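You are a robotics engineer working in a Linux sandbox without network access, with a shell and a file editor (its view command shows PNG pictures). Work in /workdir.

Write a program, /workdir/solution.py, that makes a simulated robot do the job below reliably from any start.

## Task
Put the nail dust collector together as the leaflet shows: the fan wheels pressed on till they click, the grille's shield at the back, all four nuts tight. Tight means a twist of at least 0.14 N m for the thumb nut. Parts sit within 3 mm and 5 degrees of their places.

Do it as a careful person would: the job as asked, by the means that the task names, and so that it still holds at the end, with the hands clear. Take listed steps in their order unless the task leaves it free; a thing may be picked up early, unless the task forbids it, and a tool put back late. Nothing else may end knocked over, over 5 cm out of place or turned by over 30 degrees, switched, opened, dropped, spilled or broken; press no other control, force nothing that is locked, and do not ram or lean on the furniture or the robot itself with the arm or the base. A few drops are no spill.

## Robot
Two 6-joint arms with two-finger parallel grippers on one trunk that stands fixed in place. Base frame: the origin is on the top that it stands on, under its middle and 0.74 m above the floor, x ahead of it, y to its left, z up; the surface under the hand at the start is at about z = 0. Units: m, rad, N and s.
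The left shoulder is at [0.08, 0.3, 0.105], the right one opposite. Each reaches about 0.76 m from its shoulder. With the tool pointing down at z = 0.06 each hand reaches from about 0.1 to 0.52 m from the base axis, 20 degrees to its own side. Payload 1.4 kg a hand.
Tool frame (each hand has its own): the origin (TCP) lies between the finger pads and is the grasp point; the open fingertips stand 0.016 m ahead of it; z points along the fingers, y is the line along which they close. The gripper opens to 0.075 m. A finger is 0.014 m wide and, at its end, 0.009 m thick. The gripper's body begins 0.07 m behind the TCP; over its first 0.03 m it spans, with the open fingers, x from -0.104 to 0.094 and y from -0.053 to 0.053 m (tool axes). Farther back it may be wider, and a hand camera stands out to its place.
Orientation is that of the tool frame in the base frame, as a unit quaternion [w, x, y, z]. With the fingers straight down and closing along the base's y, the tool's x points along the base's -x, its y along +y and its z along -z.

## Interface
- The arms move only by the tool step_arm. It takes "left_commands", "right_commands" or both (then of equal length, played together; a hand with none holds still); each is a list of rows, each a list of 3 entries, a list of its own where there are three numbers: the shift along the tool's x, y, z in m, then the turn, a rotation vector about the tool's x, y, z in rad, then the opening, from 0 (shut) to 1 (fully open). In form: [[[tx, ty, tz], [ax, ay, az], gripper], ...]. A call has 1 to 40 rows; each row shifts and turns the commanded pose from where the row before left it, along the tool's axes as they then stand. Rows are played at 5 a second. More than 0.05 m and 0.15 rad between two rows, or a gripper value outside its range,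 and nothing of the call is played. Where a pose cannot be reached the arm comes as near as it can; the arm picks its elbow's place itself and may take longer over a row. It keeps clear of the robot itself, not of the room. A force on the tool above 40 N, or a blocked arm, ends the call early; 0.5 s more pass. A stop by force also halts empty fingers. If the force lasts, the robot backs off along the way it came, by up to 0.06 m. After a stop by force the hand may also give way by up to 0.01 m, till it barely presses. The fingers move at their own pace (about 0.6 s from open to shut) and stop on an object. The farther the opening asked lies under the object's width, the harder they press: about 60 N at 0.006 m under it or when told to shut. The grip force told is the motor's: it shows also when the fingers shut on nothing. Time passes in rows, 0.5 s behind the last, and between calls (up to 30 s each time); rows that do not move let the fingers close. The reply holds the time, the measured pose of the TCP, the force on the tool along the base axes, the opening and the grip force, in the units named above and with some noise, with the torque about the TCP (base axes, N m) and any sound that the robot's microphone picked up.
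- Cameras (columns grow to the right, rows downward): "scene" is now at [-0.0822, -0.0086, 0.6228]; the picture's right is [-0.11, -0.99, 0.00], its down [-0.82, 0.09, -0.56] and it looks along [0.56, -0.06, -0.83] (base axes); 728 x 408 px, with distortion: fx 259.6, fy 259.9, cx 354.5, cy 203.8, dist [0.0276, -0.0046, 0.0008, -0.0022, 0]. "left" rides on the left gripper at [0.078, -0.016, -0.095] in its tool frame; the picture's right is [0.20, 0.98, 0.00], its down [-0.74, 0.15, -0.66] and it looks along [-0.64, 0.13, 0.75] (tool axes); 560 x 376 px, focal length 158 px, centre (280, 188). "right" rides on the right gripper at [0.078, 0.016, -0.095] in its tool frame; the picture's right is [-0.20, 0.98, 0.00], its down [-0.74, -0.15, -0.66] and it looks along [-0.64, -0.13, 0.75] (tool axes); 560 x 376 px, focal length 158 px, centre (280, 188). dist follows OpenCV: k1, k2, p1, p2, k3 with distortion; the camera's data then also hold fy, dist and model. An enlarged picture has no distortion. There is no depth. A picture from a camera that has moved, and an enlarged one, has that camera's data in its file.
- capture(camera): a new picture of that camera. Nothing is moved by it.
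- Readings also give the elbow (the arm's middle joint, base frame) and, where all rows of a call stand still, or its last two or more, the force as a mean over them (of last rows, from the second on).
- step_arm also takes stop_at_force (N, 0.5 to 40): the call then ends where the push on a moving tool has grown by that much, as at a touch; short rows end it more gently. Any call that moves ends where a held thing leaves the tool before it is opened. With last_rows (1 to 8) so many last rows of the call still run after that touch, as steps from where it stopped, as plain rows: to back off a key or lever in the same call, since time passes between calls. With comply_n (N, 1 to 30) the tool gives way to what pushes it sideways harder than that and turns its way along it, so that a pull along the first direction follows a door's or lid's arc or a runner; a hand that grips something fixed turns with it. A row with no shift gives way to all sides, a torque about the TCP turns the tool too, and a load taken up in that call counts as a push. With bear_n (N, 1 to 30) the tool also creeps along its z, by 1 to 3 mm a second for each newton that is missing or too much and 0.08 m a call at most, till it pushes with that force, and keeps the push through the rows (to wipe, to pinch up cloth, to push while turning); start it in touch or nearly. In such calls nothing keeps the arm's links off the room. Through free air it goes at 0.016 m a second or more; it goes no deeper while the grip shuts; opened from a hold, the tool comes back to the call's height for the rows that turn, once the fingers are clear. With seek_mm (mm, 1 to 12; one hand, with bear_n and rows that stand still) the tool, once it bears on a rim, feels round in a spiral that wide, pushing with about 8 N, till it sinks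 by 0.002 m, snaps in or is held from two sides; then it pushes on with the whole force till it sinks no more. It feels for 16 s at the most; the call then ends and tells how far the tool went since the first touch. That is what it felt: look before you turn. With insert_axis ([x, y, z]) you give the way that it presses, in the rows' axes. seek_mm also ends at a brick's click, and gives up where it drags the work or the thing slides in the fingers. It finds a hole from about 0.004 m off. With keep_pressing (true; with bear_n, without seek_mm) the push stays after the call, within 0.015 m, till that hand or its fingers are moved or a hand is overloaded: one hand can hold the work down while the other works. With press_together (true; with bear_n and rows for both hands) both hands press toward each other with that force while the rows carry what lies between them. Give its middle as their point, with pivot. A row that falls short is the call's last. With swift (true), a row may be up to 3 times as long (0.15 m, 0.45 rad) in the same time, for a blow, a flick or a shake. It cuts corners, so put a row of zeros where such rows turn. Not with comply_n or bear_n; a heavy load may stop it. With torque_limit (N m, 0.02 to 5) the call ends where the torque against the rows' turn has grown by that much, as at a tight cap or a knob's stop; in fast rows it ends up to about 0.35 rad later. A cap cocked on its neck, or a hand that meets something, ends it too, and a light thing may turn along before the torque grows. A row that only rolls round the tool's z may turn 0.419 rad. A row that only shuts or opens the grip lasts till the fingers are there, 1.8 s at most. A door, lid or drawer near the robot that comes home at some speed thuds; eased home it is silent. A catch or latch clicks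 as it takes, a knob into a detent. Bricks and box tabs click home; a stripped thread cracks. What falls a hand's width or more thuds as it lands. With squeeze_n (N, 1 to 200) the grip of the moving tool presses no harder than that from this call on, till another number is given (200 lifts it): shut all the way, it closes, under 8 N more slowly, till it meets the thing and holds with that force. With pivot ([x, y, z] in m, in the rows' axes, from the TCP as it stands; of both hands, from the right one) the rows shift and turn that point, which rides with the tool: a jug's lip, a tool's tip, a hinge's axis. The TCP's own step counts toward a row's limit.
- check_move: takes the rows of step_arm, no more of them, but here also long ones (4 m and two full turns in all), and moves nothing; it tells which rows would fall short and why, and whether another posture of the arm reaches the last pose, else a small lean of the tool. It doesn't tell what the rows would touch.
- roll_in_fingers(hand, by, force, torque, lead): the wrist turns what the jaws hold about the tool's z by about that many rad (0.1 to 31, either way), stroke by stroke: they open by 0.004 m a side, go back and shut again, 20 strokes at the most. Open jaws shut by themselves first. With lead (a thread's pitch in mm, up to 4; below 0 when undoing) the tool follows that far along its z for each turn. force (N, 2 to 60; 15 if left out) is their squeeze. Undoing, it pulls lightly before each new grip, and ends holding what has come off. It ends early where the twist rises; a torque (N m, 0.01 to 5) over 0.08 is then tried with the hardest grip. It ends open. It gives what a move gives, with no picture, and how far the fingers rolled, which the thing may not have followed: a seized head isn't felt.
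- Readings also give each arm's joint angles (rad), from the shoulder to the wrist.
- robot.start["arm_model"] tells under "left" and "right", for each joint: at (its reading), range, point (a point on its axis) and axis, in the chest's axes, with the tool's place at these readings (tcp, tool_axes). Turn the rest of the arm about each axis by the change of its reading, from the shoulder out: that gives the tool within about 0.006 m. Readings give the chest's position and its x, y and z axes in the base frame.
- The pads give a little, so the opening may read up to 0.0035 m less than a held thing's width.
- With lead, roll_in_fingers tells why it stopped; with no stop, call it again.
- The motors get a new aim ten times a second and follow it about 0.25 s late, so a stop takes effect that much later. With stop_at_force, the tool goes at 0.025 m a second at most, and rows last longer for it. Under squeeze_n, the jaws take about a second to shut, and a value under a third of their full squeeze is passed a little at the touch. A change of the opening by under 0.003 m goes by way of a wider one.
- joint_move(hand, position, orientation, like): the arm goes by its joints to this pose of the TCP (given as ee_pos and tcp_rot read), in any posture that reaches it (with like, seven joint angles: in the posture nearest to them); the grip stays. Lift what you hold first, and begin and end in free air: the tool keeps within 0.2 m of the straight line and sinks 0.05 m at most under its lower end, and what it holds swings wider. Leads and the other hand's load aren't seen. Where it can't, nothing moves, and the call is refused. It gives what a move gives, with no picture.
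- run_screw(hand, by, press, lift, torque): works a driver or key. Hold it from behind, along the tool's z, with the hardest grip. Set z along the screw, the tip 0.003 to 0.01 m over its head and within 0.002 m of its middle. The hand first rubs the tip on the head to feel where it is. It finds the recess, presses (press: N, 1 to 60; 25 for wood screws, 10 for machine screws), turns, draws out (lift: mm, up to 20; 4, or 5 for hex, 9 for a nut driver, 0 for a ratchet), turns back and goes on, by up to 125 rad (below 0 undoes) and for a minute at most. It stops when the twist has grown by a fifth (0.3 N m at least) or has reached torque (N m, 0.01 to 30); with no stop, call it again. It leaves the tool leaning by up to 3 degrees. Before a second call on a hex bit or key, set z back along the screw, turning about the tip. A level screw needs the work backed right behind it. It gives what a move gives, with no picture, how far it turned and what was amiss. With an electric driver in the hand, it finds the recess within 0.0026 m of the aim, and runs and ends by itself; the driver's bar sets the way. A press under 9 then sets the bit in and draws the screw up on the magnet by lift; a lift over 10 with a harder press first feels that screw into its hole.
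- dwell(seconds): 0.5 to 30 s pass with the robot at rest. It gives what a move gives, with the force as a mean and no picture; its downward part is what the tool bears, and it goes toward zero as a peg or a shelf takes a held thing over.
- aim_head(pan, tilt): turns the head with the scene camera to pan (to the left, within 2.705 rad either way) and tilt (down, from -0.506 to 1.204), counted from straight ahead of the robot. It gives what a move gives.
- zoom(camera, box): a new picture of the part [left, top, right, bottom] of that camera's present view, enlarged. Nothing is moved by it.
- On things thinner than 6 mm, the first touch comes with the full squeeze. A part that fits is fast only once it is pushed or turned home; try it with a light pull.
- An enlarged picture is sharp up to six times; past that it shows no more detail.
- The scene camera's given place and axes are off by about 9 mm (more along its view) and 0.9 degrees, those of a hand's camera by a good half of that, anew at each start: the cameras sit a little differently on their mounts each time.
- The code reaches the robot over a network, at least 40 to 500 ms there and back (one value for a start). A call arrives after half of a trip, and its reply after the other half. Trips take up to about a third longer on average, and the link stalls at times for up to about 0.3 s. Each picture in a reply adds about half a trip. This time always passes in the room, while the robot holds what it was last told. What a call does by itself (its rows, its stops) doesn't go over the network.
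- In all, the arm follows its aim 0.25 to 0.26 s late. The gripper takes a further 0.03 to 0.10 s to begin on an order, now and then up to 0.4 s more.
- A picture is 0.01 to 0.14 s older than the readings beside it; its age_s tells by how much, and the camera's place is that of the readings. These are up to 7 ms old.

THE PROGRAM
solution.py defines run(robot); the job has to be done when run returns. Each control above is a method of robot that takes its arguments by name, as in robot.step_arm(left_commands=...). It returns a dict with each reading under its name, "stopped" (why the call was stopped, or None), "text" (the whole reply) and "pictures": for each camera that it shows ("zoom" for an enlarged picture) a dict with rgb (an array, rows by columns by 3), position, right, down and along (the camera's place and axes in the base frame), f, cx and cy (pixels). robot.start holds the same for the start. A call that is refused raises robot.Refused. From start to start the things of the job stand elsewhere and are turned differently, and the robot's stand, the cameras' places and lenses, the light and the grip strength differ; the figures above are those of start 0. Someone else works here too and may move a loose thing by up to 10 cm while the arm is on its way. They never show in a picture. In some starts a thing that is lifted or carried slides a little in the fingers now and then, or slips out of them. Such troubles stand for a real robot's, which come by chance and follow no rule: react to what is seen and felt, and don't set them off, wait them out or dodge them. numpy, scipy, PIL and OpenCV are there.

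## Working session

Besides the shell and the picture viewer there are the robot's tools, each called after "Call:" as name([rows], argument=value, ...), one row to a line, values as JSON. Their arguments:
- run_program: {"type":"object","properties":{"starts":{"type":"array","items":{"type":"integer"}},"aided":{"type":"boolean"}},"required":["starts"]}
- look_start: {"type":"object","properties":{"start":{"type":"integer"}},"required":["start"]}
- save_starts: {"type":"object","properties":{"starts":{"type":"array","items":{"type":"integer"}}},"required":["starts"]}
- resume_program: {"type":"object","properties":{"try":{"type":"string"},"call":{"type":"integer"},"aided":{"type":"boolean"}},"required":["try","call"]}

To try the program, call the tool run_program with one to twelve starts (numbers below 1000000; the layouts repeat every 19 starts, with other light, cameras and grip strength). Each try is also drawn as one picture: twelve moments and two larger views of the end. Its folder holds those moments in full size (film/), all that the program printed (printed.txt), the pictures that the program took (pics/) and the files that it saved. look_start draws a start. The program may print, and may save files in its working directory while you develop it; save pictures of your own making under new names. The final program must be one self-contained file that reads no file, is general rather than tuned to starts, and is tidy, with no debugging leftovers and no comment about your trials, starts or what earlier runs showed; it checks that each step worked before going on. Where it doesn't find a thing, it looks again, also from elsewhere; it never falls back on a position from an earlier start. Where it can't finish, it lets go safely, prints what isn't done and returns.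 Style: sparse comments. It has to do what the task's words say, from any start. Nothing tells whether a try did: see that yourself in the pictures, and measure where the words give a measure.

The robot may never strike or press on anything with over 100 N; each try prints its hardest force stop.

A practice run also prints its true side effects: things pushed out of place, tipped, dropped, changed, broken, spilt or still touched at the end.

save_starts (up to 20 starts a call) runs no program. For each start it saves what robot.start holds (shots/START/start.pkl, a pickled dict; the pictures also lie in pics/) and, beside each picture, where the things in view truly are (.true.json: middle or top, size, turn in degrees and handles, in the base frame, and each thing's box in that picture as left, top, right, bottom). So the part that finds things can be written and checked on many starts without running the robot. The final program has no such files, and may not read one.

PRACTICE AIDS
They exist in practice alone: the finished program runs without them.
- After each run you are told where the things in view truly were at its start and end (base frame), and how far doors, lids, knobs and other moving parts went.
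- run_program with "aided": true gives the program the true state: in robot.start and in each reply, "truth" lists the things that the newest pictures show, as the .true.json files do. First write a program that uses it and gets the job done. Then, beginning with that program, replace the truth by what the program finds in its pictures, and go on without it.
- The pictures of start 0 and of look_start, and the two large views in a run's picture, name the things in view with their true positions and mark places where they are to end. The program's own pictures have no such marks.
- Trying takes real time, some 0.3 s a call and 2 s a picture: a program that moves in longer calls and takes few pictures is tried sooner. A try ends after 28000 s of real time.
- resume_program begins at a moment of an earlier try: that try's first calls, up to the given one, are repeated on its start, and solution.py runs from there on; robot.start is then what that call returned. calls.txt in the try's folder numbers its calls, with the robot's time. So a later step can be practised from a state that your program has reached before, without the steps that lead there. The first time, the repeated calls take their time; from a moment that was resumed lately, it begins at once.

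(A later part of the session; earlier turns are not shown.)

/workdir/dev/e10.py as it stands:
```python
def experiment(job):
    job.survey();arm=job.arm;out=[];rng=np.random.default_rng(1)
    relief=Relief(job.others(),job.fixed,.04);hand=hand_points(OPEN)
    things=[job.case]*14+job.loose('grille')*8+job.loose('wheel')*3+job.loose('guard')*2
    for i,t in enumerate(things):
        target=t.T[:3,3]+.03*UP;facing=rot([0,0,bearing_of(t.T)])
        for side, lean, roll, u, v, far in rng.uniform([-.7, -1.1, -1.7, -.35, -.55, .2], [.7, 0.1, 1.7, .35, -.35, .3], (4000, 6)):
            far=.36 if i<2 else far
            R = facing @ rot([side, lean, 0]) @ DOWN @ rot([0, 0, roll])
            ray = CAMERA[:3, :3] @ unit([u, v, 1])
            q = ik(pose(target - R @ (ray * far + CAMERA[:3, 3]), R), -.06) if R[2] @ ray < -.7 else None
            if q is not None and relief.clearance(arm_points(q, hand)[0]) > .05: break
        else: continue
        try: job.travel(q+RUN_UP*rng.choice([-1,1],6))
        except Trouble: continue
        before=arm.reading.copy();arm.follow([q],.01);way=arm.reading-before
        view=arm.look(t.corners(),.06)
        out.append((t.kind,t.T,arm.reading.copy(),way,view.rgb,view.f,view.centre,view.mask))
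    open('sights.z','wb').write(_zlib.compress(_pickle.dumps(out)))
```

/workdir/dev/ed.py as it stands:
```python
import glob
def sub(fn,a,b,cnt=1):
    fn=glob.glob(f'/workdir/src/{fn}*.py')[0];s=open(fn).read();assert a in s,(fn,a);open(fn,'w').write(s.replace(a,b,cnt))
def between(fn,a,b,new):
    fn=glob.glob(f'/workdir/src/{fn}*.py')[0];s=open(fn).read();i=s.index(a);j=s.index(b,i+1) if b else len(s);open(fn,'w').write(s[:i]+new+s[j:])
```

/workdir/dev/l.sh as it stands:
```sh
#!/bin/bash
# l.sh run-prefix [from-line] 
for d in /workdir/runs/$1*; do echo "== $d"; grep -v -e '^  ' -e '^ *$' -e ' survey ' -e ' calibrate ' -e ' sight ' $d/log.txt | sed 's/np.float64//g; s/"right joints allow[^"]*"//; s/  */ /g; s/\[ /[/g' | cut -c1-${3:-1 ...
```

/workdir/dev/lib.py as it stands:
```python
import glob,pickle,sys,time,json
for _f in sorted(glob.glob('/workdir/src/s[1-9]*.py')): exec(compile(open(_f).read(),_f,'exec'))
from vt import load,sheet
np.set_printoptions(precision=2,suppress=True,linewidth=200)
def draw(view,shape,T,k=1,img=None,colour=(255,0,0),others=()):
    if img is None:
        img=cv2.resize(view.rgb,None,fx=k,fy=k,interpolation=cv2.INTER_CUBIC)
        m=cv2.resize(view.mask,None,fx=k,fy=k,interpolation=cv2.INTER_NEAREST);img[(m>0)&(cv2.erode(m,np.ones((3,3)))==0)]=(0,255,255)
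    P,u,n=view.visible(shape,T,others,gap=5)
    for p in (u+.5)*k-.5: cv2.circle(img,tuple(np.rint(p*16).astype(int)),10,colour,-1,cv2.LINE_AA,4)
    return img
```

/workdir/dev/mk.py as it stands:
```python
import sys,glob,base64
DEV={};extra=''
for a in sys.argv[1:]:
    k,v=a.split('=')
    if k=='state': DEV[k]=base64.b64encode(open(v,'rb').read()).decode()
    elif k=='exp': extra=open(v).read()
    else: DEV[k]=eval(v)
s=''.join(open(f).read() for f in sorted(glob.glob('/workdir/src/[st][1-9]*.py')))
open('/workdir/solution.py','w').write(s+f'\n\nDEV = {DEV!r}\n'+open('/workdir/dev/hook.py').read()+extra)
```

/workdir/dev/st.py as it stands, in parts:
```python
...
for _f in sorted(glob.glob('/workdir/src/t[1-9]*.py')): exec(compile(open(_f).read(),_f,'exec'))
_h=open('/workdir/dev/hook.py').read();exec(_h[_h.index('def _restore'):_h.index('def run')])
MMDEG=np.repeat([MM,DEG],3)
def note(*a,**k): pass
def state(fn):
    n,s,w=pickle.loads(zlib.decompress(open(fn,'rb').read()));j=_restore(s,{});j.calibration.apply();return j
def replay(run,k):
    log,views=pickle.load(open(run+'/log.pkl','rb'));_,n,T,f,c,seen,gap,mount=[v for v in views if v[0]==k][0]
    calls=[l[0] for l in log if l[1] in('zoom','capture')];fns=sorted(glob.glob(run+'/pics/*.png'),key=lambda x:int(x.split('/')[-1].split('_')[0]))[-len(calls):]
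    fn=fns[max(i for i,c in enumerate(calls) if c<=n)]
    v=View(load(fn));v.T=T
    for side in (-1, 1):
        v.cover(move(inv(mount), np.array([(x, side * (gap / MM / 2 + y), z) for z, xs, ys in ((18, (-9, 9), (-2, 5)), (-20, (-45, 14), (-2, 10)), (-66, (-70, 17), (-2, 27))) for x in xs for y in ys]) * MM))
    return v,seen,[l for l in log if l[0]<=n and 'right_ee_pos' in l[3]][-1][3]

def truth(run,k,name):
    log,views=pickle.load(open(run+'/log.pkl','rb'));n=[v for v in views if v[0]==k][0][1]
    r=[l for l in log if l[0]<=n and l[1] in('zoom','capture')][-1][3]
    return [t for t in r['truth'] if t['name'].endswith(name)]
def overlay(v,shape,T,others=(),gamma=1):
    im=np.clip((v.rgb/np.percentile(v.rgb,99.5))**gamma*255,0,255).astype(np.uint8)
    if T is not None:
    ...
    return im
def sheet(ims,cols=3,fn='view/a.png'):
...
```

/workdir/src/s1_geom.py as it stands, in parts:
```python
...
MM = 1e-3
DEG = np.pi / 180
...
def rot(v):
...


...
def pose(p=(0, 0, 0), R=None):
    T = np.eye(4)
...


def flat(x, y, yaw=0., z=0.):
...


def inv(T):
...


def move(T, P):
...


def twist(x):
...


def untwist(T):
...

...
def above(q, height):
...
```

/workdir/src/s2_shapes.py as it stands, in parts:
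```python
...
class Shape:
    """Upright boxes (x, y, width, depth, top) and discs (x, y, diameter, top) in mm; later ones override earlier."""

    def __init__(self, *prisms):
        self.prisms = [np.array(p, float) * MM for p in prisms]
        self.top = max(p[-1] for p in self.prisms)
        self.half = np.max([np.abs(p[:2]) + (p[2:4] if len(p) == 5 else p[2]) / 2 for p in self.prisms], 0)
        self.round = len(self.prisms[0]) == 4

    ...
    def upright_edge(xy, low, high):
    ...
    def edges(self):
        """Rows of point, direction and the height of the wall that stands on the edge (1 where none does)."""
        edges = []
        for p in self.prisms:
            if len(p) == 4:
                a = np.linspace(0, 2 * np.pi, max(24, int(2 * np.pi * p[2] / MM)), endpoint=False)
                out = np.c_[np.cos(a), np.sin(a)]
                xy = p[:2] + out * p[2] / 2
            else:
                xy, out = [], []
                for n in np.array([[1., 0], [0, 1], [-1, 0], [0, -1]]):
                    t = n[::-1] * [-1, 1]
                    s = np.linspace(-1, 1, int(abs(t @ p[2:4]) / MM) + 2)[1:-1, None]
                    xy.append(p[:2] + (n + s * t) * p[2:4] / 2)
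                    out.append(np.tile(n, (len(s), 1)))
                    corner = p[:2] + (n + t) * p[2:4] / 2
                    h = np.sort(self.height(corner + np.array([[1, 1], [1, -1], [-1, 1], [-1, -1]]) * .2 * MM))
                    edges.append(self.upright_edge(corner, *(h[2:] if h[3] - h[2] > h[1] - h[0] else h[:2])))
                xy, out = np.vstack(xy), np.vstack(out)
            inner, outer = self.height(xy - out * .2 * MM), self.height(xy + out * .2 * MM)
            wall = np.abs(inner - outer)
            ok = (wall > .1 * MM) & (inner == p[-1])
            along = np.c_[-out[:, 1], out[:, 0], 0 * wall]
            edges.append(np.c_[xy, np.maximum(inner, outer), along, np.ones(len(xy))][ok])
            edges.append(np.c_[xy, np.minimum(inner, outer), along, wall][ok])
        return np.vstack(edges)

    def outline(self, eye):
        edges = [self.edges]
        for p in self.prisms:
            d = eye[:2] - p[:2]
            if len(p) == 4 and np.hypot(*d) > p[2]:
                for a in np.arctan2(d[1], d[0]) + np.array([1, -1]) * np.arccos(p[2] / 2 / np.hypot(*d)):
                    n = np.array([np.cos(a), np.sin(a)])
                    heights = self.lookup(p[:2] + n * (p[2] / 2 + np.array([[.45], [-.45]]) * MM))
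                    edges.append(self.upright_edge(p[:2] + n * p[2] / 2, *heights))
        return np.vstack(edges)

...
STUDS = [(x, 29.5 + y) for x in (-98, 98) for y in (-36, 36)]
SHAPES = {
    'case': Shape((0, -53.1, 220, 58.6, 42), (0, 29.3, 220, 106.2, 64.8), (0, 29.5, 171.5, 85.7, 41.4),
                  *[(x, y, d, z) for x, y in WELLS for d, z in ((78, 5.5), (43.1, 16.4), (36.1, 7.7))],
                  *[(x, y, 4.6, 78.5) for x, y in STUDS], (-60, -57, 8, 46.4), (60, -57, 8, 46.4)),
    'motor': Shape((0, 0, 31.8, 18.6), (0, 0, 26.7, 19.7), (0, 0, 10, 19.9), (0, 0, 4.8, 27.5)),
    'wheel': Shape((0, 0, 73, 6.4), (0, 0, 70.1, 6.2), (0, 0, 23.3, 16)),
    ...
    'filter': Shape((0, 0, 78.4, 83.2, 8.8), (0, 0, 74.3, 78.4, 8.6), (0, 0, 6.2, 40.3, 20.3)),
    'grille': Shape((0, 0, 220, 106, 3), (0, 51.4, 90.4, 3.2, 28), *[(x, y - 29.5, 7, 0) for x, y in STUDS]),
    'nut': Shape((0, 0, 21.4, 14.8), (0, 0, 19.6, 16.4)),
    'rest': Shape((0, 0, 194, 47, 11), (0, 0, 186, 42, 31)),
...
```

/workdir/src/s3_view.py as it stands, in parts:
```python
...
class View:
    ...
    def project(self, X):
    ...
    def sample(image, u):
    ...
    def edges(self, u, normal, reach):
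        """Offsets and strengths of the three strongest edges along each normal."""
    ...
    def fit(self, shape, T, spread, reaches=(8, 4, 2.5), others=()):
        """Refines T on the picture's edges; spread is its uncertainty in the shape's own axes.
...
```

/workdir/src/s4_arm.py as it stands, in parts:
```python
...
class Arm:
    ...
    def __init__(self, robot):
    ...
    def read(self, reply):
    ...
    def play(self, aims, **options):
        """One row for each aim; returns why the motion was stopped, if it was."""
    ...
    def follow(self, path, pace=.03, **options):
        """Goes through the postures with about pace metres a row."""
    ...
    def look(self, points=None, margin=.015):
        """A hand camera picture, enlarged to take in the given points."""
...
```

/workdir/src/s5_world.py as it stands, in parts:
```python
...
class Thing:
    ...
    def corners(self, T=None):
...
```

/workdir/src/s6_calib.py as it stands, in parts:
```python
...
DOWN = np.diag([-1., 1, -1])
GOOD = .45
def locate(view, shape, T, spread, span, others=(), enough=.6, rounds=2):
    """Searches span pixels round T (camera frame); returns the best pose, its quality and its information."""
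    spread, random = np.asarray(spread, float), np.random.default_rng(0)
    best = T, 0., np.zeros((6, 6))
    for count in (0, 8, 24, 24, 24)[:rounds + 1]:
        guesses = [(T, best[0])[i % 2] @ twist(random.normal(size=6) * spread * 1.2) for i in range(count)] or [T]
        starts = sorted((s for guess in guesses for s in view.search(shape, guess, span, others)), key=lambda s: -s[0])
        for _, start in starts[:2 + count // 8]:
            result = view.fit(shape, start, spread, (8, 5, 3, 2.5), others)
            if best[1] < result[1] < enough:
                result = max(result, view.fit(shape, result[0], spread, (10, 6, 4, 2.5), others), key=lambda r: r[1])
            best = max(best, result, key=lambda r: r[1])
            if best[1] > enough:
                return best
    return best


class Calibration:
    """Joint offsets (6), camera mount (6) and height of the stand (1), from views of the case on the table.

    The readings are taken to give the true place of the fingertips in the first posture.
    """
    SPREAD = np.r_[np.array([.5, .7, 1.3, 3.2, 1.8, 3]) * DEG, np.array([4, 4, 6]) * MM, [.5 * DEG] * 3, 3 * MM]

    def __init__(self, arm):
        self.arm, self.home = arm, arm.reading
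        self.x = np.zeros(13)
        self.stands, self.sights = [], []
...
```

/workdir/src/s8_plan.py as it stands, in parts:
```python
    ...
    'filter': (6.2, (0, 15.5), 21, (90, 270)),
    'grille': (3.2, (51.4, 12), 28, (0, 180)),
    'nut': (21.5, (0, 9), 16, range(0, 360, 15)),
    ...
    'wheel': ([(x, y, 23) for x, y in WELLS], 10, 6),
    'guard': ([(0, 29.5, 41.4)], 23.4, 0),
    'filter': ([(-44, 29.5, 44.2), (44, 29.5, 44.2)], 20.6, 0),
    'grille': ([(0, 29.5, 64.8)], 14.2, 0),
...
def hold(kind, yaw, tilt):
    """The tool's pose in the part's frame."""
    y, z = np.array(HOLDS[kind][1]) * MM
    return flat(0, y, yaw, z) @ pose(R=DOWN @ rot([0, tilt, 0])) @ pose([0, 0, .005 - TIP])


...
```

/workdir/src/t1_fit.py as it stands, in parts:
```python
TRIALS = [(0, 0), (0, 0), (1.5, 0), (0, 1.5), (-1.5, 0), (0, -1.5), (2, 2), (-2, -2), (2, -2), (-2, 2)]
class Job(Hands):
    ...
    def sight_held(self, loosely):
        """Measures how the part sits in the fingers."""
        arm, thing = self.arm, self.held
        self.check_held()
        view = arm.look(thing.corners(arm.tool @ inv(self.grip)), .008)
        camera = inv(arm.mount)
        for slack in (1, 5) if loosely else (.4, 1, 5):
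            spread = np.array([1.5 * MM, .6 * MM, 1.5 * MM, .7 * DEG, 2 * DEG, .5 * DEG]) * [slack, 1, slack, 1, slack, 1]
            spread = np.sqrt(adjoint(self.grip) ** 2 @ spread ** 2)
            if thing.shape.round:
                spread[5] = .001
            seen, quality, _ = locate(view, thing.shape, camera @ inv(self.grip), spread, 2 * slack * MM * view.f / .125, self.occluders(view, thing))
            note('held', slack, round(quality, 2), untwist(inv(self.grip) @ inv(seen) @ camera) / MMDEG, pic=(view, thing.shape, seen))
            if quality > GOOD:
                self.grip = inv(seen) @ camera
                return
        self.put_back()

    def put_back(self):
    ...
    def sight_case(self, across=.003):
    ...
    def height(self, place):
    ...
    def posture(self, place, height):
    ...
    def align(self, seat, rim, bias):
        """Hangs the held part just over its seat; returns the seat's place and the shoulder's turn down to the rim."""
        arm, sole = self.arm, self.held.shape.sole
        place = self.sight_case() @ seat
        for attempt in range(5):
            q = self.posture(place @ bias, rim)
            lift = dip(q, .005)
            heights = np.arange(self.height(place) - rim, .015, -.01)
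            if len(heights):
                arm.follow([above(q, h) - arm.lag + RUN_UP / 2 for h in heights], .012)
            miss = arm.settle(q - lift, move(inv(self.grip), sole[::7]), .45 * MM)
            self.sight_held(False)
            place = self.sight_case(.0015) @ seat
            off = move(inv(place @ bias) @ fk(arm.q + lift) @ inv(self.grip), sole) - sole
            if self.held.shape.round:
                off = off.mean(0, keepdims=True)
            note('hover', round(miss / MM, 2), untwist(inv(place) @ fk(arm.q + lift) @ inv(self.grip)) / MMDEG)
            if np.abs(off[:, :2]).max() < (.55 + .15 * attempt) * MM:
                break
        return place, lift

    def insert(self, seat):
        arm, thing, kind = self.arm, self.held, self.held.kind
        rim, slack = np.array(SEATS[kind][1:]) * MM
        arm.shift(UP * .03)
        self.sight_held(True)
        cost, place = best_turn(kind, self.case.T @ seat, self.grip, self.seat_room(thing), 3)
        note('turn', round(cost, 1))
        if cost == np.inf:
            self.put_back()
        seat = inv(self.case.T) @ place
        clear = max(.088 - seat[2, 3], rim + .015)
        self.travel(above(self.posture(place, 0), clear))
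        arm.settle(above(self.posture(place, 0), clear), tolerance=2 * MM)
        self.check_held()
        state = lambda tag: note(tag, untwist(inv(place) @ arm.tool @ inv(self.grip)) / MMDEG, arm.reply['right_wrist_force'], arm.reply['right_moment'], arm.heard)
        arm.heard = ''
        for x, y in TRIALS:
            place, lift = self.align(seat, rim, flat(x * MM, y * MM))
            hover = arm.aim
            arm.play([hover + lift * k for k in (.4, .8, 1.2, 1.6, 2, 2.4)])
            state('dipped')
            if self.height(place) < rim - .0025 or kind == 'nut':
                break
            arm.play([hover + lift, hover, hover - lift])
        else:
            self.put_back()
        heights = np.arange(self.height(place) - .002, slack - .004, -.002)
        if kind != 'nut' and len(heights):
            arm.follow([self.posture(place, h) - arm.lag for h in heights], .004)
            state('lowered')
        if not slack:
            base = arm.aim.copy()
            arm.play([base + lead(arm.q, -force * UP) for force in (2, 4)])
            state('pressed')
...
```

View /workdir/view/a.png

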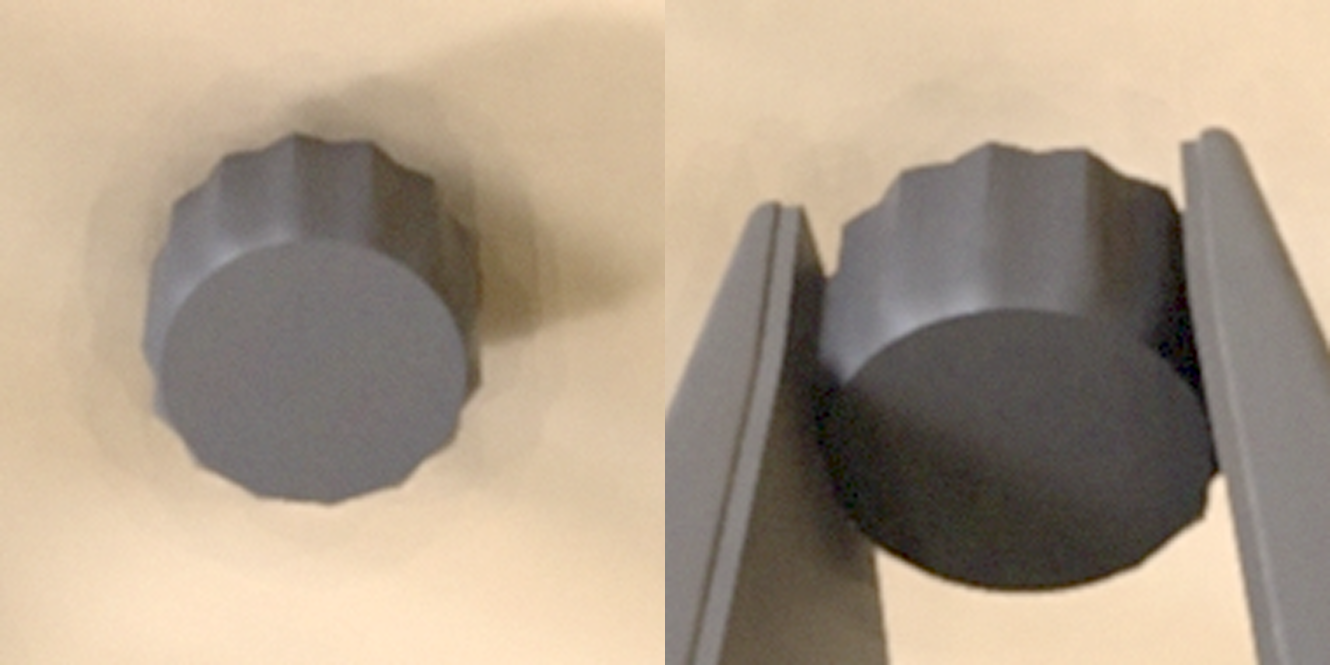

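```bash
cd /workdir; cat > /tmp/p.py <<'E'
import sys; sys.path.insert(0,'/workdir/dev')
from ed import *
sub('s2',"""    def __init__(self, *prisms):
        self.prisms = [np.array(p, float) * MM for p in prisms]
""","""    def __init__(self, *prisms, undercut=0, slatted=False):
        self.prisms = [np.array(p, float) * MM for p in prisms]
        self.undercut, self.slatted = undercut * MM, slatted
""")
sub('s2',"""                    edges.append(self.upright_edge(p[:2] + n * p[2] / 2, *heights))""","""                    edges.append(self.upright_edge(p[:2] + n * p[2] / 2, *np.maximum(heights, self.undercut)))""")
sub('s2',"np.c_[xy, np.minimum(inner, outer), along, wall]","np.c_[xy, np.minimum(inner, outer).clip(self.undercut), along, wall]")
sub('s2',"*[(x, y - 29.5, 7, 0) for x, y in STUDS]),","*[(x, y - 29.5, 7, 0) for x, y in STUDS] * 3, slatted=True),")
sub('s2',"Shape((0, 0, 21.4, 14.8), (0, 0, 19.6, 16.4))","Shape((0, 0, 21.4, 14.8), (0, 0, 19.6, 16.4), undercut=4)")
between('s6',"            if best[1] > enough:\n","\n\nclass Calibration",'''            if best[1] > enough:
                break
        if best[1] > enough:
            break
    if shape.slatted and spread[0] > MM:
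        # One slat looks like the next, so every place along them is tried.
        starts = [best[0] @ flat(x, 0) for x in np.arange(-.028, .029, .004)]
        best = max([view.fit(shape, start, spread, (10, 6, 3, 2.5), others) for start in starts] + [best], key=lambda r: r[1])
    return best
''')
E
python3 /tmp/p.py; cat > /tmp/a.py <<'E'
import sys; sys.path.insert(0,'/workdir/dev')
from st import *
job=state('runs/025_start2/state446.z')
ims=[]
for run,ks in (('026',(1,2,3,4,7,10,11,13,18)),('025',(42,43,44,45,47,60))):
  for k in ks:
    R=f'runs/{run}_start2'
    v,seen,r=replay(R,k); t=truth(R,k,'grille')[0]
    true=flat(*t['centre'][:2],t['yaw']*DEG,t['centre'][2]-.016)
    t0=time.time()
    T,q,_=locate(v,SHAPES['grille'],seen,[.008,.008,.0035,.009,.009,.04],16)
    print(run,k,round(q,2),(untwist(inv(true)@v.T@seen)/MMDEG).round(1),(untwist(inv(true)@v.T@T)/MMDEG).round(1),round(time.time()-t0,1))
    ims.append(overlay(v,SHAPES['grille'],T))
sheet(ims[:9])
for k in (19,20):
    v,seen,r=replay('runs/026_start2',k)
    for u in (3,4,5,6):
      for d in (21,21.4):
        S=Shape((0, 0, d, 14.8), (0, 0, 19.6, 16.4), undercut=u)
        T,q,_=locate(v,S,seen,[.003,.003,.0035,.009,.009,.001],16)
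        print(k,u,d,round(q,2),(untwist(inv(seen)@T)/MMDEG).round(1))
E
python3 /tmp/a.py
```

```text
026 1 0.62 [14.9 -0.5 -4.7 -0.3 -4.9  1.1] [-1.1  0.4 -1.2  1.9 -1.3 -0.3] 3.4
026 2 0.69 [-0.7  0.4 -1.4  0.7  0.8 -0.9] [-1.   0.5 -0.   2.5 -0.5 -0.6] 1.3
026 3 0.66 [-0.6  1.8  1.4 -0.4  0.7 -1.1] [-0.7  1.9  1.5 -0.7  0.8 -1.1] 1.4
026 4 0.56 [-23.4  -0.6  -1.6   0.1   1.   -0.5] [-22.4  -0.6  -2.2  -0.5   0.4  -0.4] 3.0
026 7 0.65 [-12.2  -0.4  -2.9   1.2  -2.2   0.8] [-4.7  2.2  0.5 -0.8 -0.9  0.1] 2.4
026 10 0.66 [-9.5 -0.1 -1.8  0.8 -1.2  0.4] [-2.   1.7 -0.6 -2.2  0.6 -0.6] 3.1
026 11 0.61 [-8.1  0.1 -0.4 -1.5 -3.  -0.1] [-6.3  0.5  0.2 -1.5 -2.7 -0.3] 1.3
026 13 0.58 [-10.2  -1.8  -3.1  -0.6   0.1   0.2] [ 5.2 -4.  -4.5  1.2 -2.3  2.1] 2.8
026 18 0.55 [-17.7  -5.2 -26.4  -2.6  -0.7  -0. ] [ -1.9  -2.1 -20.4  -1.8  -0.4  -0.2] 3.1
025 42 0.67 [-0.9  2.6  0.9 -0.5  0.9 -1.1] [-1.1  2.6  0.7 -1.   0.8 -1.1] 1.6
025 43 0.62 [ 0.8 -1.6 -0.2  3.  -0.9 -0.3] [ 0.5 -1.6  0.2  3.7 -0.9 -0.3] 1.6
025 44 0.7 [-1.8  1.1  1.3 -0.1  0.7 -1.3] [-1.9  1.3  0.9 -1.2  0.8 -1.3] 1.6
025 45 0.75 [-0.3  0.5  2.   0.4 -1.2 -1.3] [-0.1  0.6  1.6 -0.3 -1.2 -1.3] 1.5
025 47 0.74 [-0.9 -1.7  0.4 -1.5 -0.1 -1.2] [-0.8 -1.6  0.3 -1.7 -0.1 -1.2] 1.5
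025 60 0.66 [  4.8   1.  -15.8  -1.1  -0.2  -0.4] [ 20.2   0.8 -16.3  -1.7  -0.3  -0.3] 2.1
19 3 21 0.58 [ 0.4  0.6 -0.7  0.6 -0.8 -0.5]
19 3 21.4 0.59 [ 0.7  1.3 -1.9  0.9 -1.  -0.5]
19 4 21 0.6 [-0.2 -0.4  0.6 -0.3  0.   0.2]
19 4 21.4 0.59 [ 0.   0.1 -0.1  0.1  0.   0. ]
19 5 21 0.58 [-0.6 -1.1  1.7 -0.9  0.3  0.2]
19 5 21.4 0.6 [-0.3 -0.9  1.1 -0.9 -0.1  0.5]
19 6 21 0.51 [-0.  -0.2  0.3 -0.2 -0.1  0.2]
19 6 21.4 0.56 [-0.4 -1.1  1.6 -0.8 -0.1  0.5]
20 3 21 0.43 [ 0.1  0.3 -4.  -1.1  0.6  0.2]
20 3 21.4 0.39 [ 0.5  1.1 -4.8 -0.2 -0.5 -0.7]
20 4 21 0.4 [-1.2 -1.6 -1.8 -1.8  2.6  0.9]
20 4 21.4 0.41 [-0.7 -1.5 -2.  -2.3  0.4 -0. ]
20 5 21 0.3 [-1.8 -3.3  0.3 -1.1  0.7  0.1]
20 5 21.4 0.3 [-1.5 -2.6 -0.4 -0.8  0.3 -0.1]
20 6 21 0.25 [ 0.1  0.3 -4.  -0.9  0.5 -0.1]
20 6 21.4 0.26 [-2.5 -4.4  1.9 -0.6 -0.   0.1]
```

```bash
cd /workdir; cat > /tmp/a.py <<'E'
import sys; sys.path.insert(0,'/workdir/dev')
from st import *
job=state('runs/025_start2/state446.z')
ims=[]
for run,k in (('026',2),('026',4),('025',45),('025',44)):
    R=f'runs/{run}_start2'
    v,seen,r=replay(R,k); t=truth(R,k,'grille')[0]
    true=flat(*t['centre'][:2],t['yaw']*DEG,t['centre'][2]-.016)
    T,q,_=v.fit(SHAPES['grille'],inv(v.T)@true if k!=45 else seen,[.003,.003,.0035,.009,.009,.04],(10,6,3,2.5))
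    print(q,(untwist(inv(true)@v.T@T)/MMDEG).round(1))
    ims.append(cv2.resize(overlay(v,SHAPES['grille'],T,gamma=.7),None,fx=1.6,fy=1.6,interpolation=cv2.INTER_CUBIC))
    # rectified top view
    xy=np.stack(np.mgrid[-125:125:.25,-60:60:.25],-1)*MM
    u=v.project(move(T,np.dstack([xy,0*xy[...,0]+.003])))
    cv2.imwrite(f'/tmp/r{k}.png',v.sample(v.rgb,u).transpose(1,0,2)[::-1,:,::-1])
sheet(ims,2)
cv2.imwrite('view/b.png',np.vstack([cv2.imread(f'/tmp/r{k}.png') for k in (2,45)]))
E
python3 /tmp/a.py
```

```text
0.6184958332490517 [-1.   0.8 -0.8  0.6 -0.8 -0.5]
0.5391543384722941 [ 0.8 -0.5 -0.9  0.4 -1.4  0.2]
0.7409688144347435 [-0.2  0.5  1.8 -0.  -1.2 -1.2]
0.5121315773670224 [-1.5 -0.5 -1.2  0.3 -0.8 -0.4]
```

View /workdir/view/a.png

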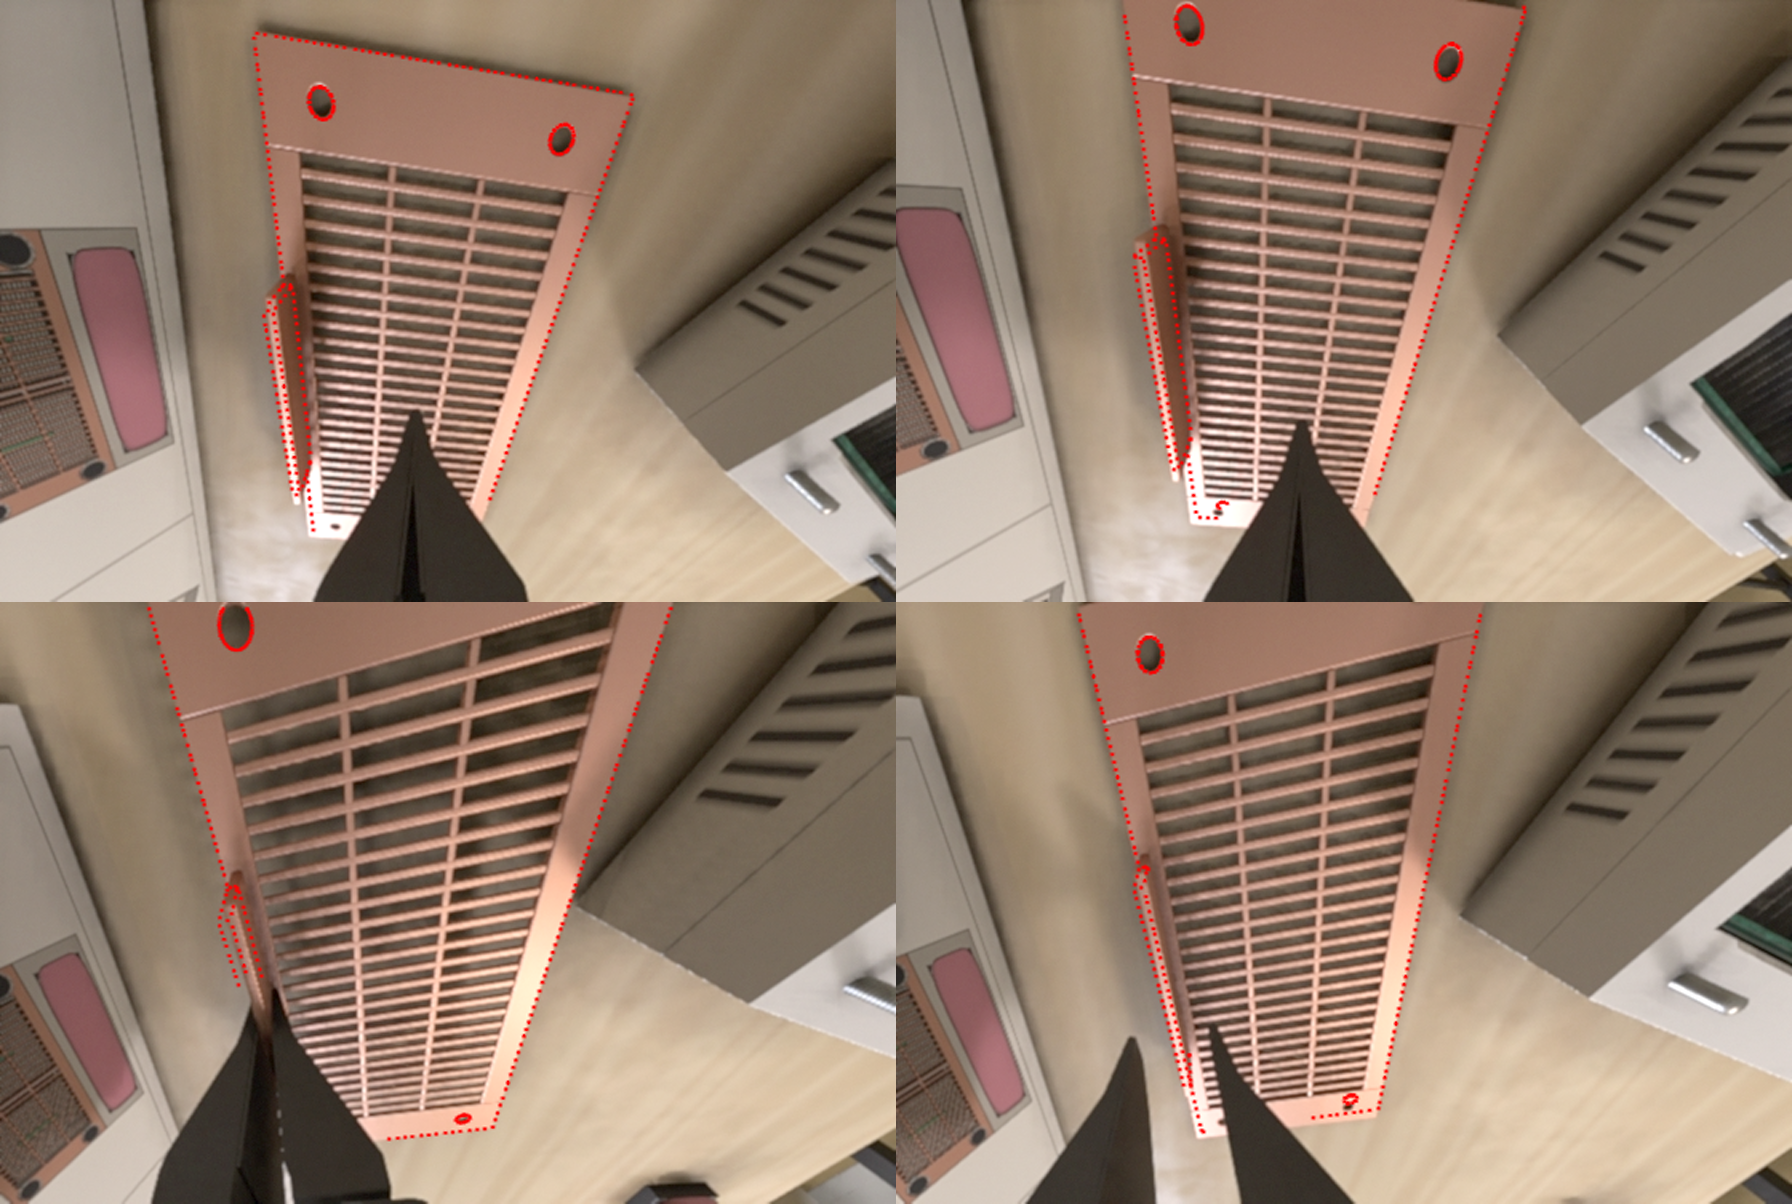

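View /workdir/view/b.png

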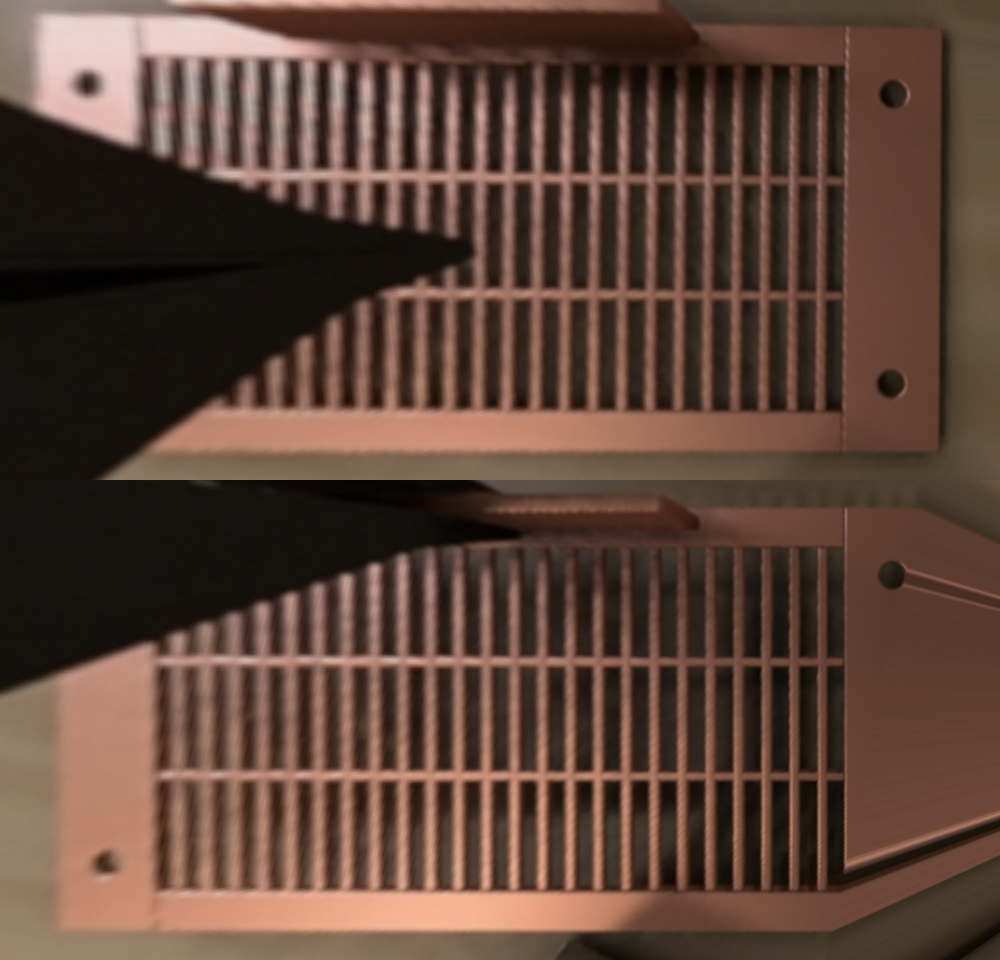

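```bash
cd /workdir; cat > /tmp/a.py <<'E'
import sys; sys.path.insert(0,'/workdir/dev')
from st import *
job=state('runs/025_start2/state446.z')
D=[]
for run,ks in (('026',(1,2,3,4,7,10)),('025',(42,43,44,45,47))):
  for k in ks:
    R=f'runs/{run}_start2'
    v,seen,r=replay(R,k); t=truth(R,k,'grille')[0]
    true=flat(*t['centre'][:2],t['yaw']*DEG,t['centre'][2]-.016)
    D.append((v,inv(v.T)@true if k<45 else seen))
def mk(y=49.2,L=100,w=3.2,h=28,d=7,win=1,t=3,n=3,wy=86):
    return Shape((0,0,220,106,t),*[(0,0,172,wy,t-.3)]*win,(0,y,L,w,h),*[(x,y_-29.5,d,0) for x,y_ in STUDS]*n)
def ev(S):
    out=[]
    for v,T in D:
        T,q,_=locate(v,S,T,[.002,.002,.002,.009,.009,.015],6,enough=.9,rounds=1); out.append(q)
    return np.round(out,2),round(np.mean(out),3)
for kw in ({},dict(y=51.4,L=90.4),dict(y=48.2),dict(y=50.2),dict(L=98),dict(w=4),dict(h=27),dict(d=6.5),dict(win=0),dict(t=4),dict(wy=85)):
    print(kw,*ev(mk(**kw)))
E
python3 /tmp/a.py
```

```text
{} [0.76 0.79 0.75 0.75 0.72 0.74 0.75 0.73 0.76 0.78 0.75] 0.753
{'y': 51.4, 'L': 90.4} [0.66 0.69 0.64 0.66 0.63 0.67 0.67 0.64 0.69 0.73 0.71] 0.673
{'y': 48.2} [0.76 0.79 0.74 0.74 0.7  0.77 0.75 0.72 0.76 0.76 0.75] 0.75
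{'y': 50.2} [0.71 0.73 0.7  0.7  0.69 0.73 0.71 0.71 0.73 0.74 0.7 ] 0.715
{'L': 98} [0.76 0.79 0.75 0.73 0.72 0.74 0.75 0.72 0.77 0.78 0.73] 0.75
{'w': 4} [0.74 0.78 0.73 0.72 0.72 0.75 0.74 0.71 0.74 0.79 0.77] 0.745
{'h': 27} [0.77 0.79 0.72 0.74 0.72 0.74 0.74 0.74 0.75 0.76 0.72] 0.745
{'d': 6.5} [0.8  0.81 0.77 0.8  0.72 0.75 0.79 0.79 0.79 0.76 0.79] 0.779
{'win': 0} [0.76 0.84 0.75 0.74 0.8  0.8  0.74 0.74 0.78 0.8  0.76] 0.77
{'t': 4} [0.77 0.8  0.73 0.75 0.73 0.74 0.74 0.73 0.76 0.77 0.72] 0.748
{'wy': 85} [0.7  0.74 0.68 0.71 0.64 0.66 0.7  0.72 0.7  0.69 0.61] 0.687
```

```bash
cd /workdir; cat >> /tmp/a.py <<'E'
E
python3 - <<'E'
s=open('/tmp/a.py').read()
s=s[:s.index("for kw in")]+'''
rng=np.random.default_rng(1)
base=mk(y=48.8,d=6.4)
D=[(v,locate(v,base,T,[.002,.002,.002,.009,.009,.015],6,enough=.9,rounds=1)[0]) for v,T in D]
G=[[T@twist(rng.normal(size=6)*[.012,.003,.002,.005,.005,.02]) for _ in range(2)] for v,T in D]
for kw in (dict(win=1),dict(win=0),dict(win=1,wy=86.6)):
    S=mk(y=48.8,d=6.4,**kw);S.slatted=True;t0=time.time();res=[]
    for (v,T),gs in zip(D,G):
        for g in gs:
            R,q,_=locate(v,S,g,[.008,.008,.0035,.009,.009,.04],16)
            res.append((q,*(untwist(inv(T)@R)/MMDEG)))
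    res=np.array(res);print(kw,time.time()-t0,'bad',(abs(res[:,1])>2).sum(),'of',len(res),'q',res[:,0].min().round(2),res[:,0].mean().round(2),np.abs(res[abs(res[:,1])<2,1:]).mean(0).round(2));print(res[abs(res[:,1])>2].round(1))
'''
open('/tmp/a.py','w').write(s)
E
python3 /tmp/a.py
```

```text
{'win': 1} 48.574222564697266 bad 1 of 22 q 0.56 0.76 [0.06 0.05 0.32 0.42 0.16 0.01]
[[  0.6 -28.1  -0.   -0.   -0.1   0.4   0. ]]
{'win': 0} 38.3898069858551 bad 3 of 22 q 0.64 0.82 [0.18 0.07 0.41 0.39 0.25 0.03]
[[  0.6   7.9   1.    3.1   2.    1.3  -1. ]
 [  0.7  11.8   3.2 -10.7  -1.1   0.9  -0.7]
 [  0.7  19.6   1.7 -12.4  -0.7  -0.7   0.4]]
{'win': 1, 'wy': 86.6} 53.2536678314209 bad 3 of 22 q 0.55 0.75 [0.06 0.07 0.44 0.47 0.17 0.02]
[[  0.5 -28.2  -0.1   0.1   0.1   0.4   0. ]
 [  0.6  -4.2  -0.1  -2.3  -2.5  -0.7   0.4]
 [  0.6  26.7  -0.1  -1.1  -0.9  -0.3   0.2]]
```

```bash
cd /workdir; cat > /tmp/p.py <<'E'
import sys; sys.path.insert(0,'/workdir/dev')
from ed import *
between('s2',"    'grille': Shape(","    'nut'","""    'grille': Shape((0, 0, 220, 106, 3), (0, 0, 172, 86, 2.7), (0, 48.8, 100, 3.2, 28),
                    *[(x, y - 29.5, 6.4, 0) for x, y in STUDS] * 3, slatted=True),
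""")
sub('s6',"starts = [best[0] @ flat(x, 0) for x in np.arange(-.028, .029, .004)]","starts = [best[0] @ flat(x, 0) for x in (inv(best[0]) @ T)[0, 3] + np.arange(-.028, .029, .004)]")
sub('s4',"((18, (-9, 9), (-2, 5)), (-20, (-45, 14), (-2, 10)), (-66, (-70, 17), (-2, 27)))","((18, (-9, 9), (0, 5)), (-20, (-45, 14), (0, 10)), (-66, (-70, 17), (0, 27)))")
sub('s8',"'grille': (3.2, (51.4, 12)","'grille': (3.2, (48.8, 12)")
sub('s8',"""    return flat(0, y, yaw, z) @ pose(R=DOWN @ rot([0, tilt, 0]))""","""    # Long parts are taken off their middle, so that the camera sees their near end.
    aside = {'grille': .024, 'rest': .016}.get(kind, 0)
    return flat(0, y, yaw, z) @ pose([-aside, 0, 0], DOWN @ rot([0, tilt, 0]))""")
sub('s8',"([(0, 29.5, 41.4)], 23.4, 0)","([(0, 29.5, 40)], 24.8, 0)")
sub('s8',"([(-44, 29.5, 44.2), (44, 29.5, 44.2)], 20.6, 0)","([(-43.6, 29.5, 43), (43.6, 29.5, 43)], 21.8, 0)")
between('t1',"        for x, y in TRIALS:","        place = self.sight_case(.0015) @ seat\n        T, quality","""        for x, y in TRIALS:
            bias = flat(x * MM, y * MM)
            place, lift = self.align(seat, rim, bias)
            hover = arm.aim
            if self.lower(place @ bias, lift, slack) < slack + (rim - slack) / 2 or kind == 'nut':
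                break
            arm.follow([arm.q, above(arm.q, .01)], .008)
        else:
            self.put_back()
""")
sub('t1',"""    def insert(self, seat):""","""    def lower(self, place, lift, bottom):
        \"\"\"Lowers the held part till it is down or meets something; returns its height over the place.\"\"\"
        arm = self.arm
        state = lambda tag: note(tag, untwist(inv(place) @ arm.tool @ inv(self.grip)) / MMDEG, arm.reply['right_wrist_force'], arm.reply['right_moment'], arm.heard)
        wanted = self.height(place) - .012
        arm.play([arm.aim + lift * k for k in (.4, .8, 1.2, 1.6, 2, 2.4)])
        state('dipped')
        while self.height(place) - wanted < .004 and wanted > bottom - .002:
            wanted = max(wanted - .005, bottom - .003)
            arm.follow([self.posture(place, wanted) - arm.lag], .003)
            state('lowered')
        return self.height(place)

    def insert(self, seat):""")
sub('t1',"            if quality > GOOD:\n                self.grip","            if quality > (.3 if thing.kind == 'nut' else GOOD):\n                self.grip")
sub('t1',"view = arm.look(thing.corners(arm.tool @ inv(self.grip)), .008)\n        camera","view = arm.look(thing.corners(arm.tool @ inv(self.grip)), .035 if thing.kind == 'nut' else .008)\n        camera")
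sub('t1',"            hover = arm.aim\n            if self.lower","            if self.lower")
E
python3 /tmp/p.py; sed -i 's/(-2, 5)/(0, 5)/; s/(-2, 10)/(0, 10)/; s/(-2, 27)/(0, 27)/' dev/st.py; python3 dev/mk.py until=9 state=runs/025_start2/state446.z
```

```text
(no output)
```

Call:
resume_program(try="025_start2", call=446, aided=true)

```text
start 2: the program ran to its end; ended at 881 s after 81 calls; force stops 0; side effects: none; picture: runs/027_start2/film.png
truly, at the start (base frame, m): dust collector case middle [0.486, -0.269, 0.041], turned 143.0 degrees; fan motor middle [0.291, 0.009, 0.014], turned -33.0 degrees; pleated filter middle [0.548, -0.476, 0.011], turned 134.0 degrees; fan motor middle [0.264, -0.107, 0.014], turned -133.0 degrees; pleated filter middle [0.657, -0.524, 0.011], turned 145.0 degrees; fan guard middle [0.486, -0.584, 0.011], turned -54.0 degrees; top grille middle [0.317, -0.406, 0.014], turned 141.0 degrees; wrist rest middle [0.713, -0.428, 0.018], turned 135.0 degrees; fan wheel middle [0.19, -0.23, 0.008], turned -34.0 degrees; fan wheel middle [0.063, -0.103, 0.008], turned -21.0 degrees; thumb nut middle [0.348, -0.121, 0.008], turned -135.0 degrees; thumb nut middle [0.403, -0.017, 0.008], turned 113.0 degrees; thumb nut middle [0.231, -0.154, 0.008], turned -58.0 degrees; thumb nut middle [0.171, -0.094, 0.008], turned 83.0 degrees; bamboo tray middle [0.288, 0.391, 0.015], turned 45.0 degrees; dust collector leaflet middle [0.242, -0.609, 0.133], turned 132.0 degrees
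truly, at the end (base frame, m): dust collector case middle [0.393, -0.184, 0.041], turned 111.0 degrees; pleated filter middle [0.38, -0.235, 0.056], turned -69.0 degrees; pleated filter middle [0.348, -0.153, 0.056], turned -69.0 degrees; fan guard middle [0.365, -0.195, 0.053], turned -69.0 degrees; top grille middle [0.366, -0.195, 0.081], turned 111.0 degrees; wrist rest middle [0.713, -0.428, 0.018], turned 135.0 degrees; thumb nut middle [0.199, 0.045, 0.008], turned -89.0 degrees; thumb nut middle [0.403, -0.017, 0.008], turned 113.0 degrees; thumb nut middle [0.231, -0.154, 0.008], turned -58.0 degrees; thumb nut middle [0.449, -0.292, 0.008], turned 143.0 degrees; bamboo tray middle [0.288, 0.391, 0.015], turned 45.0 degrees; dust collector leaflet middle [0.242, -0.609, 0.133], turned 132.0 degrees
```

```bash
cd /workdir; dev/l.sh 027 100 420
```

```text
== /workdir/runs/027_start2
446 0s bring grille inf [((3.8), None)] [0. 0. -0.] 
449 736s measure grille 0.78 [-2.8 0.3 -1.4 -0. 0.4 -0.5] #1
451 743s pressed [4.3 -1.7 -0.9] 
452 745s dragged [1.9 40. -0. ] [0.6 40.2 0. ] 
455 748s measure grille 0.79 [-1.6 3.8 -0.6 0.2 0.1 0.2] #2
455 748s fetch grille [316. -372.2] [(0.3), (1.2), (1.3)] 
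459 756s measure case 0.74 [-1.2 -1.2 0.3 -0.1 0.5 -0.1] #3
460 756s measure case 0.73 [0.1 0.1 0.3 -0. 0.4 0. ] #4
463 760s measure grille 0.82 [-1.5 1.4 -0.9 0.4 0.3 -0.2] #5
467 770s at grasp grille 0.4 [0.4 -0.7 0.8 -0.5 -0.4 0.1] [0.3 0.2 -0.5 -0.3 0.7 0.4] 
468 771s grip 2.8 52.8 [0.4 -0. 0.8 -0. -0.5 -0. ] 
470 772s held 1 0.85 [0.2 0.1 0.5 -0.3 0.3 -0.1] #6
470 772s turn 0.2 
475 782s measure case 0.86 [-0.2 0.3 0.4 -0.2 0.4 -0.1] #7
485 799s held 0.4 0.78 [0. -0.3 0.7 -0.5 -0.1 -0.1] #8
486 799s measure case 0.75 [1.3 0.9 0.1 -0.1 0.2 0.1] #9
486 799s hover 0.7 [0.1 0.3 14.9 0.3 -0.1 0.1] 
487 802s dipped [0.3 0.5 5. 2. -0.4 0.1] [0.0, -0.2, -0.6] [-0.05, 0.05, -0.05] 
488 803s lowered [-0.6 -1.8 0. 0.8 -0.2 0. ] [3.3, 2.7, 2.2] [-0.25, 0.09, -0.04] 
489 804s lowered [-0.5 -1.6 -0.2 0.8 -0.1 0.1] [5.4, 2.7, 5.1] [-0.24, 0.17, -0.03] 
490 805s lowered [-0.4 -1.8 -0.3 0.6 -0.1 -0. ] [3.5, 1.5, 6.7] [-0.26, 0.16, -0.02] 
491 805s measure case 0.75 [-0. -0.8 -1.2 0.1 0.3 0. ] #10
492 805s measure grille 0.78 [-0. 0. -0. 0.2 0.1 -0.1] #11
492 805s BOTTOM grille 0.7772258621992922 [-0.4 -1.7 -0.3 0.8 -0. -0.1] 
496 812s measure case 0.72 [-0.3 0.3 -0.2 0.3 0.2 0. ] #12
497 812s measure grille 0.78 [-0.1 -1. 0. 0.6 0.1 -0.1] #13
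497 812s seated grille 0.78 [-0.1 -1. 0. 0.6 0.1 -0.1] 
497 812s CHECKPOINT 8 
497 812s fetch nut [172.5 -92.4] [(2.0), (2.0), (2.1)] 
500 823s measure nut 0.61 [1.9 -2.2 -0.1 -0.7 -0.4 -0.6] #14
503 828s at grasp nut 1.0 [-0.1 0.3 0.5 -0.5 -0.6 -0.1] [-0.2 -0.4 0.3 -0.1 0.5 -0. ] 
504 829s grip 20.7 53.5 [0.1 0. 1.1 -0. -0.4 -0. ] 
506 831s held 1 0.61 [2.8 0.2 -3.2 -0.9 -0.3 -0.1] #15
506 831s turn 2.0 
511 840s measure case 0.64 [-0.4 -4. 1. -0.1 0.4 -0.1] #16
516 848s held 0.4 0.62 [-0.1 0.1 0.1 0.1 0.2 -0. ] #17
517 848s measure case 0.64 [1.3 1.8 -0.2 1. -0.2 0.3] #18
517 848s hover 0.55 [0.4 -0.3 12.6 1.3 -0.5 -0.5] 
518 852s dipped [0.8 -0.3 10.4 1.1 -0.4 -0.2] [0.5, 0.7, 4.3] [-0.02, -0.01, -0.07] 
519 852s measure case 0.71 [-1. 0.6 -0.4 0.8 -0.1 0.1] #19
520 852s measure nut 0.44 [-0.3 -0.5 0.7 -0. 0.2 0.2] #20
520 852s BOTTOM nut 0.441542332901912 [-0.3 -0.1 11. 0.9 -0.1 -0.1] 
521 876s STOPPED roll_in_fingers the grip shut on nothing 
521 876s HEARD heard: thud 
521 876s rolled [0.6 -7. 3.9 -7.1 1. -130. ] 4.199999999999999 [1.6, -0.7, -0.8] the grip shut on nothing ['heard: thud', 'fingers rolled: 1.92', 'strokes: 2', 'stopped: the grip shut on nothing'] 
522 876s measure nut 0.16 [0.2 -4.1 -1.4 -0.7 0.1 -1. ] #21
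526 880s measure case 0.72 [2.5 1.4 1.6 0.7 -0. -0.3] #22
527 880s measure nut 0.14 [-14. -0.1 -1.6 -1.8 -0.1 -0.9] #23
527 880s seated nut 0.14 [-14. -0.1 -1.6 -1.8 -0.1 -0.9] 
527 880s CHECKPOINT 9 
527 880s real 204 cpu 29 
```

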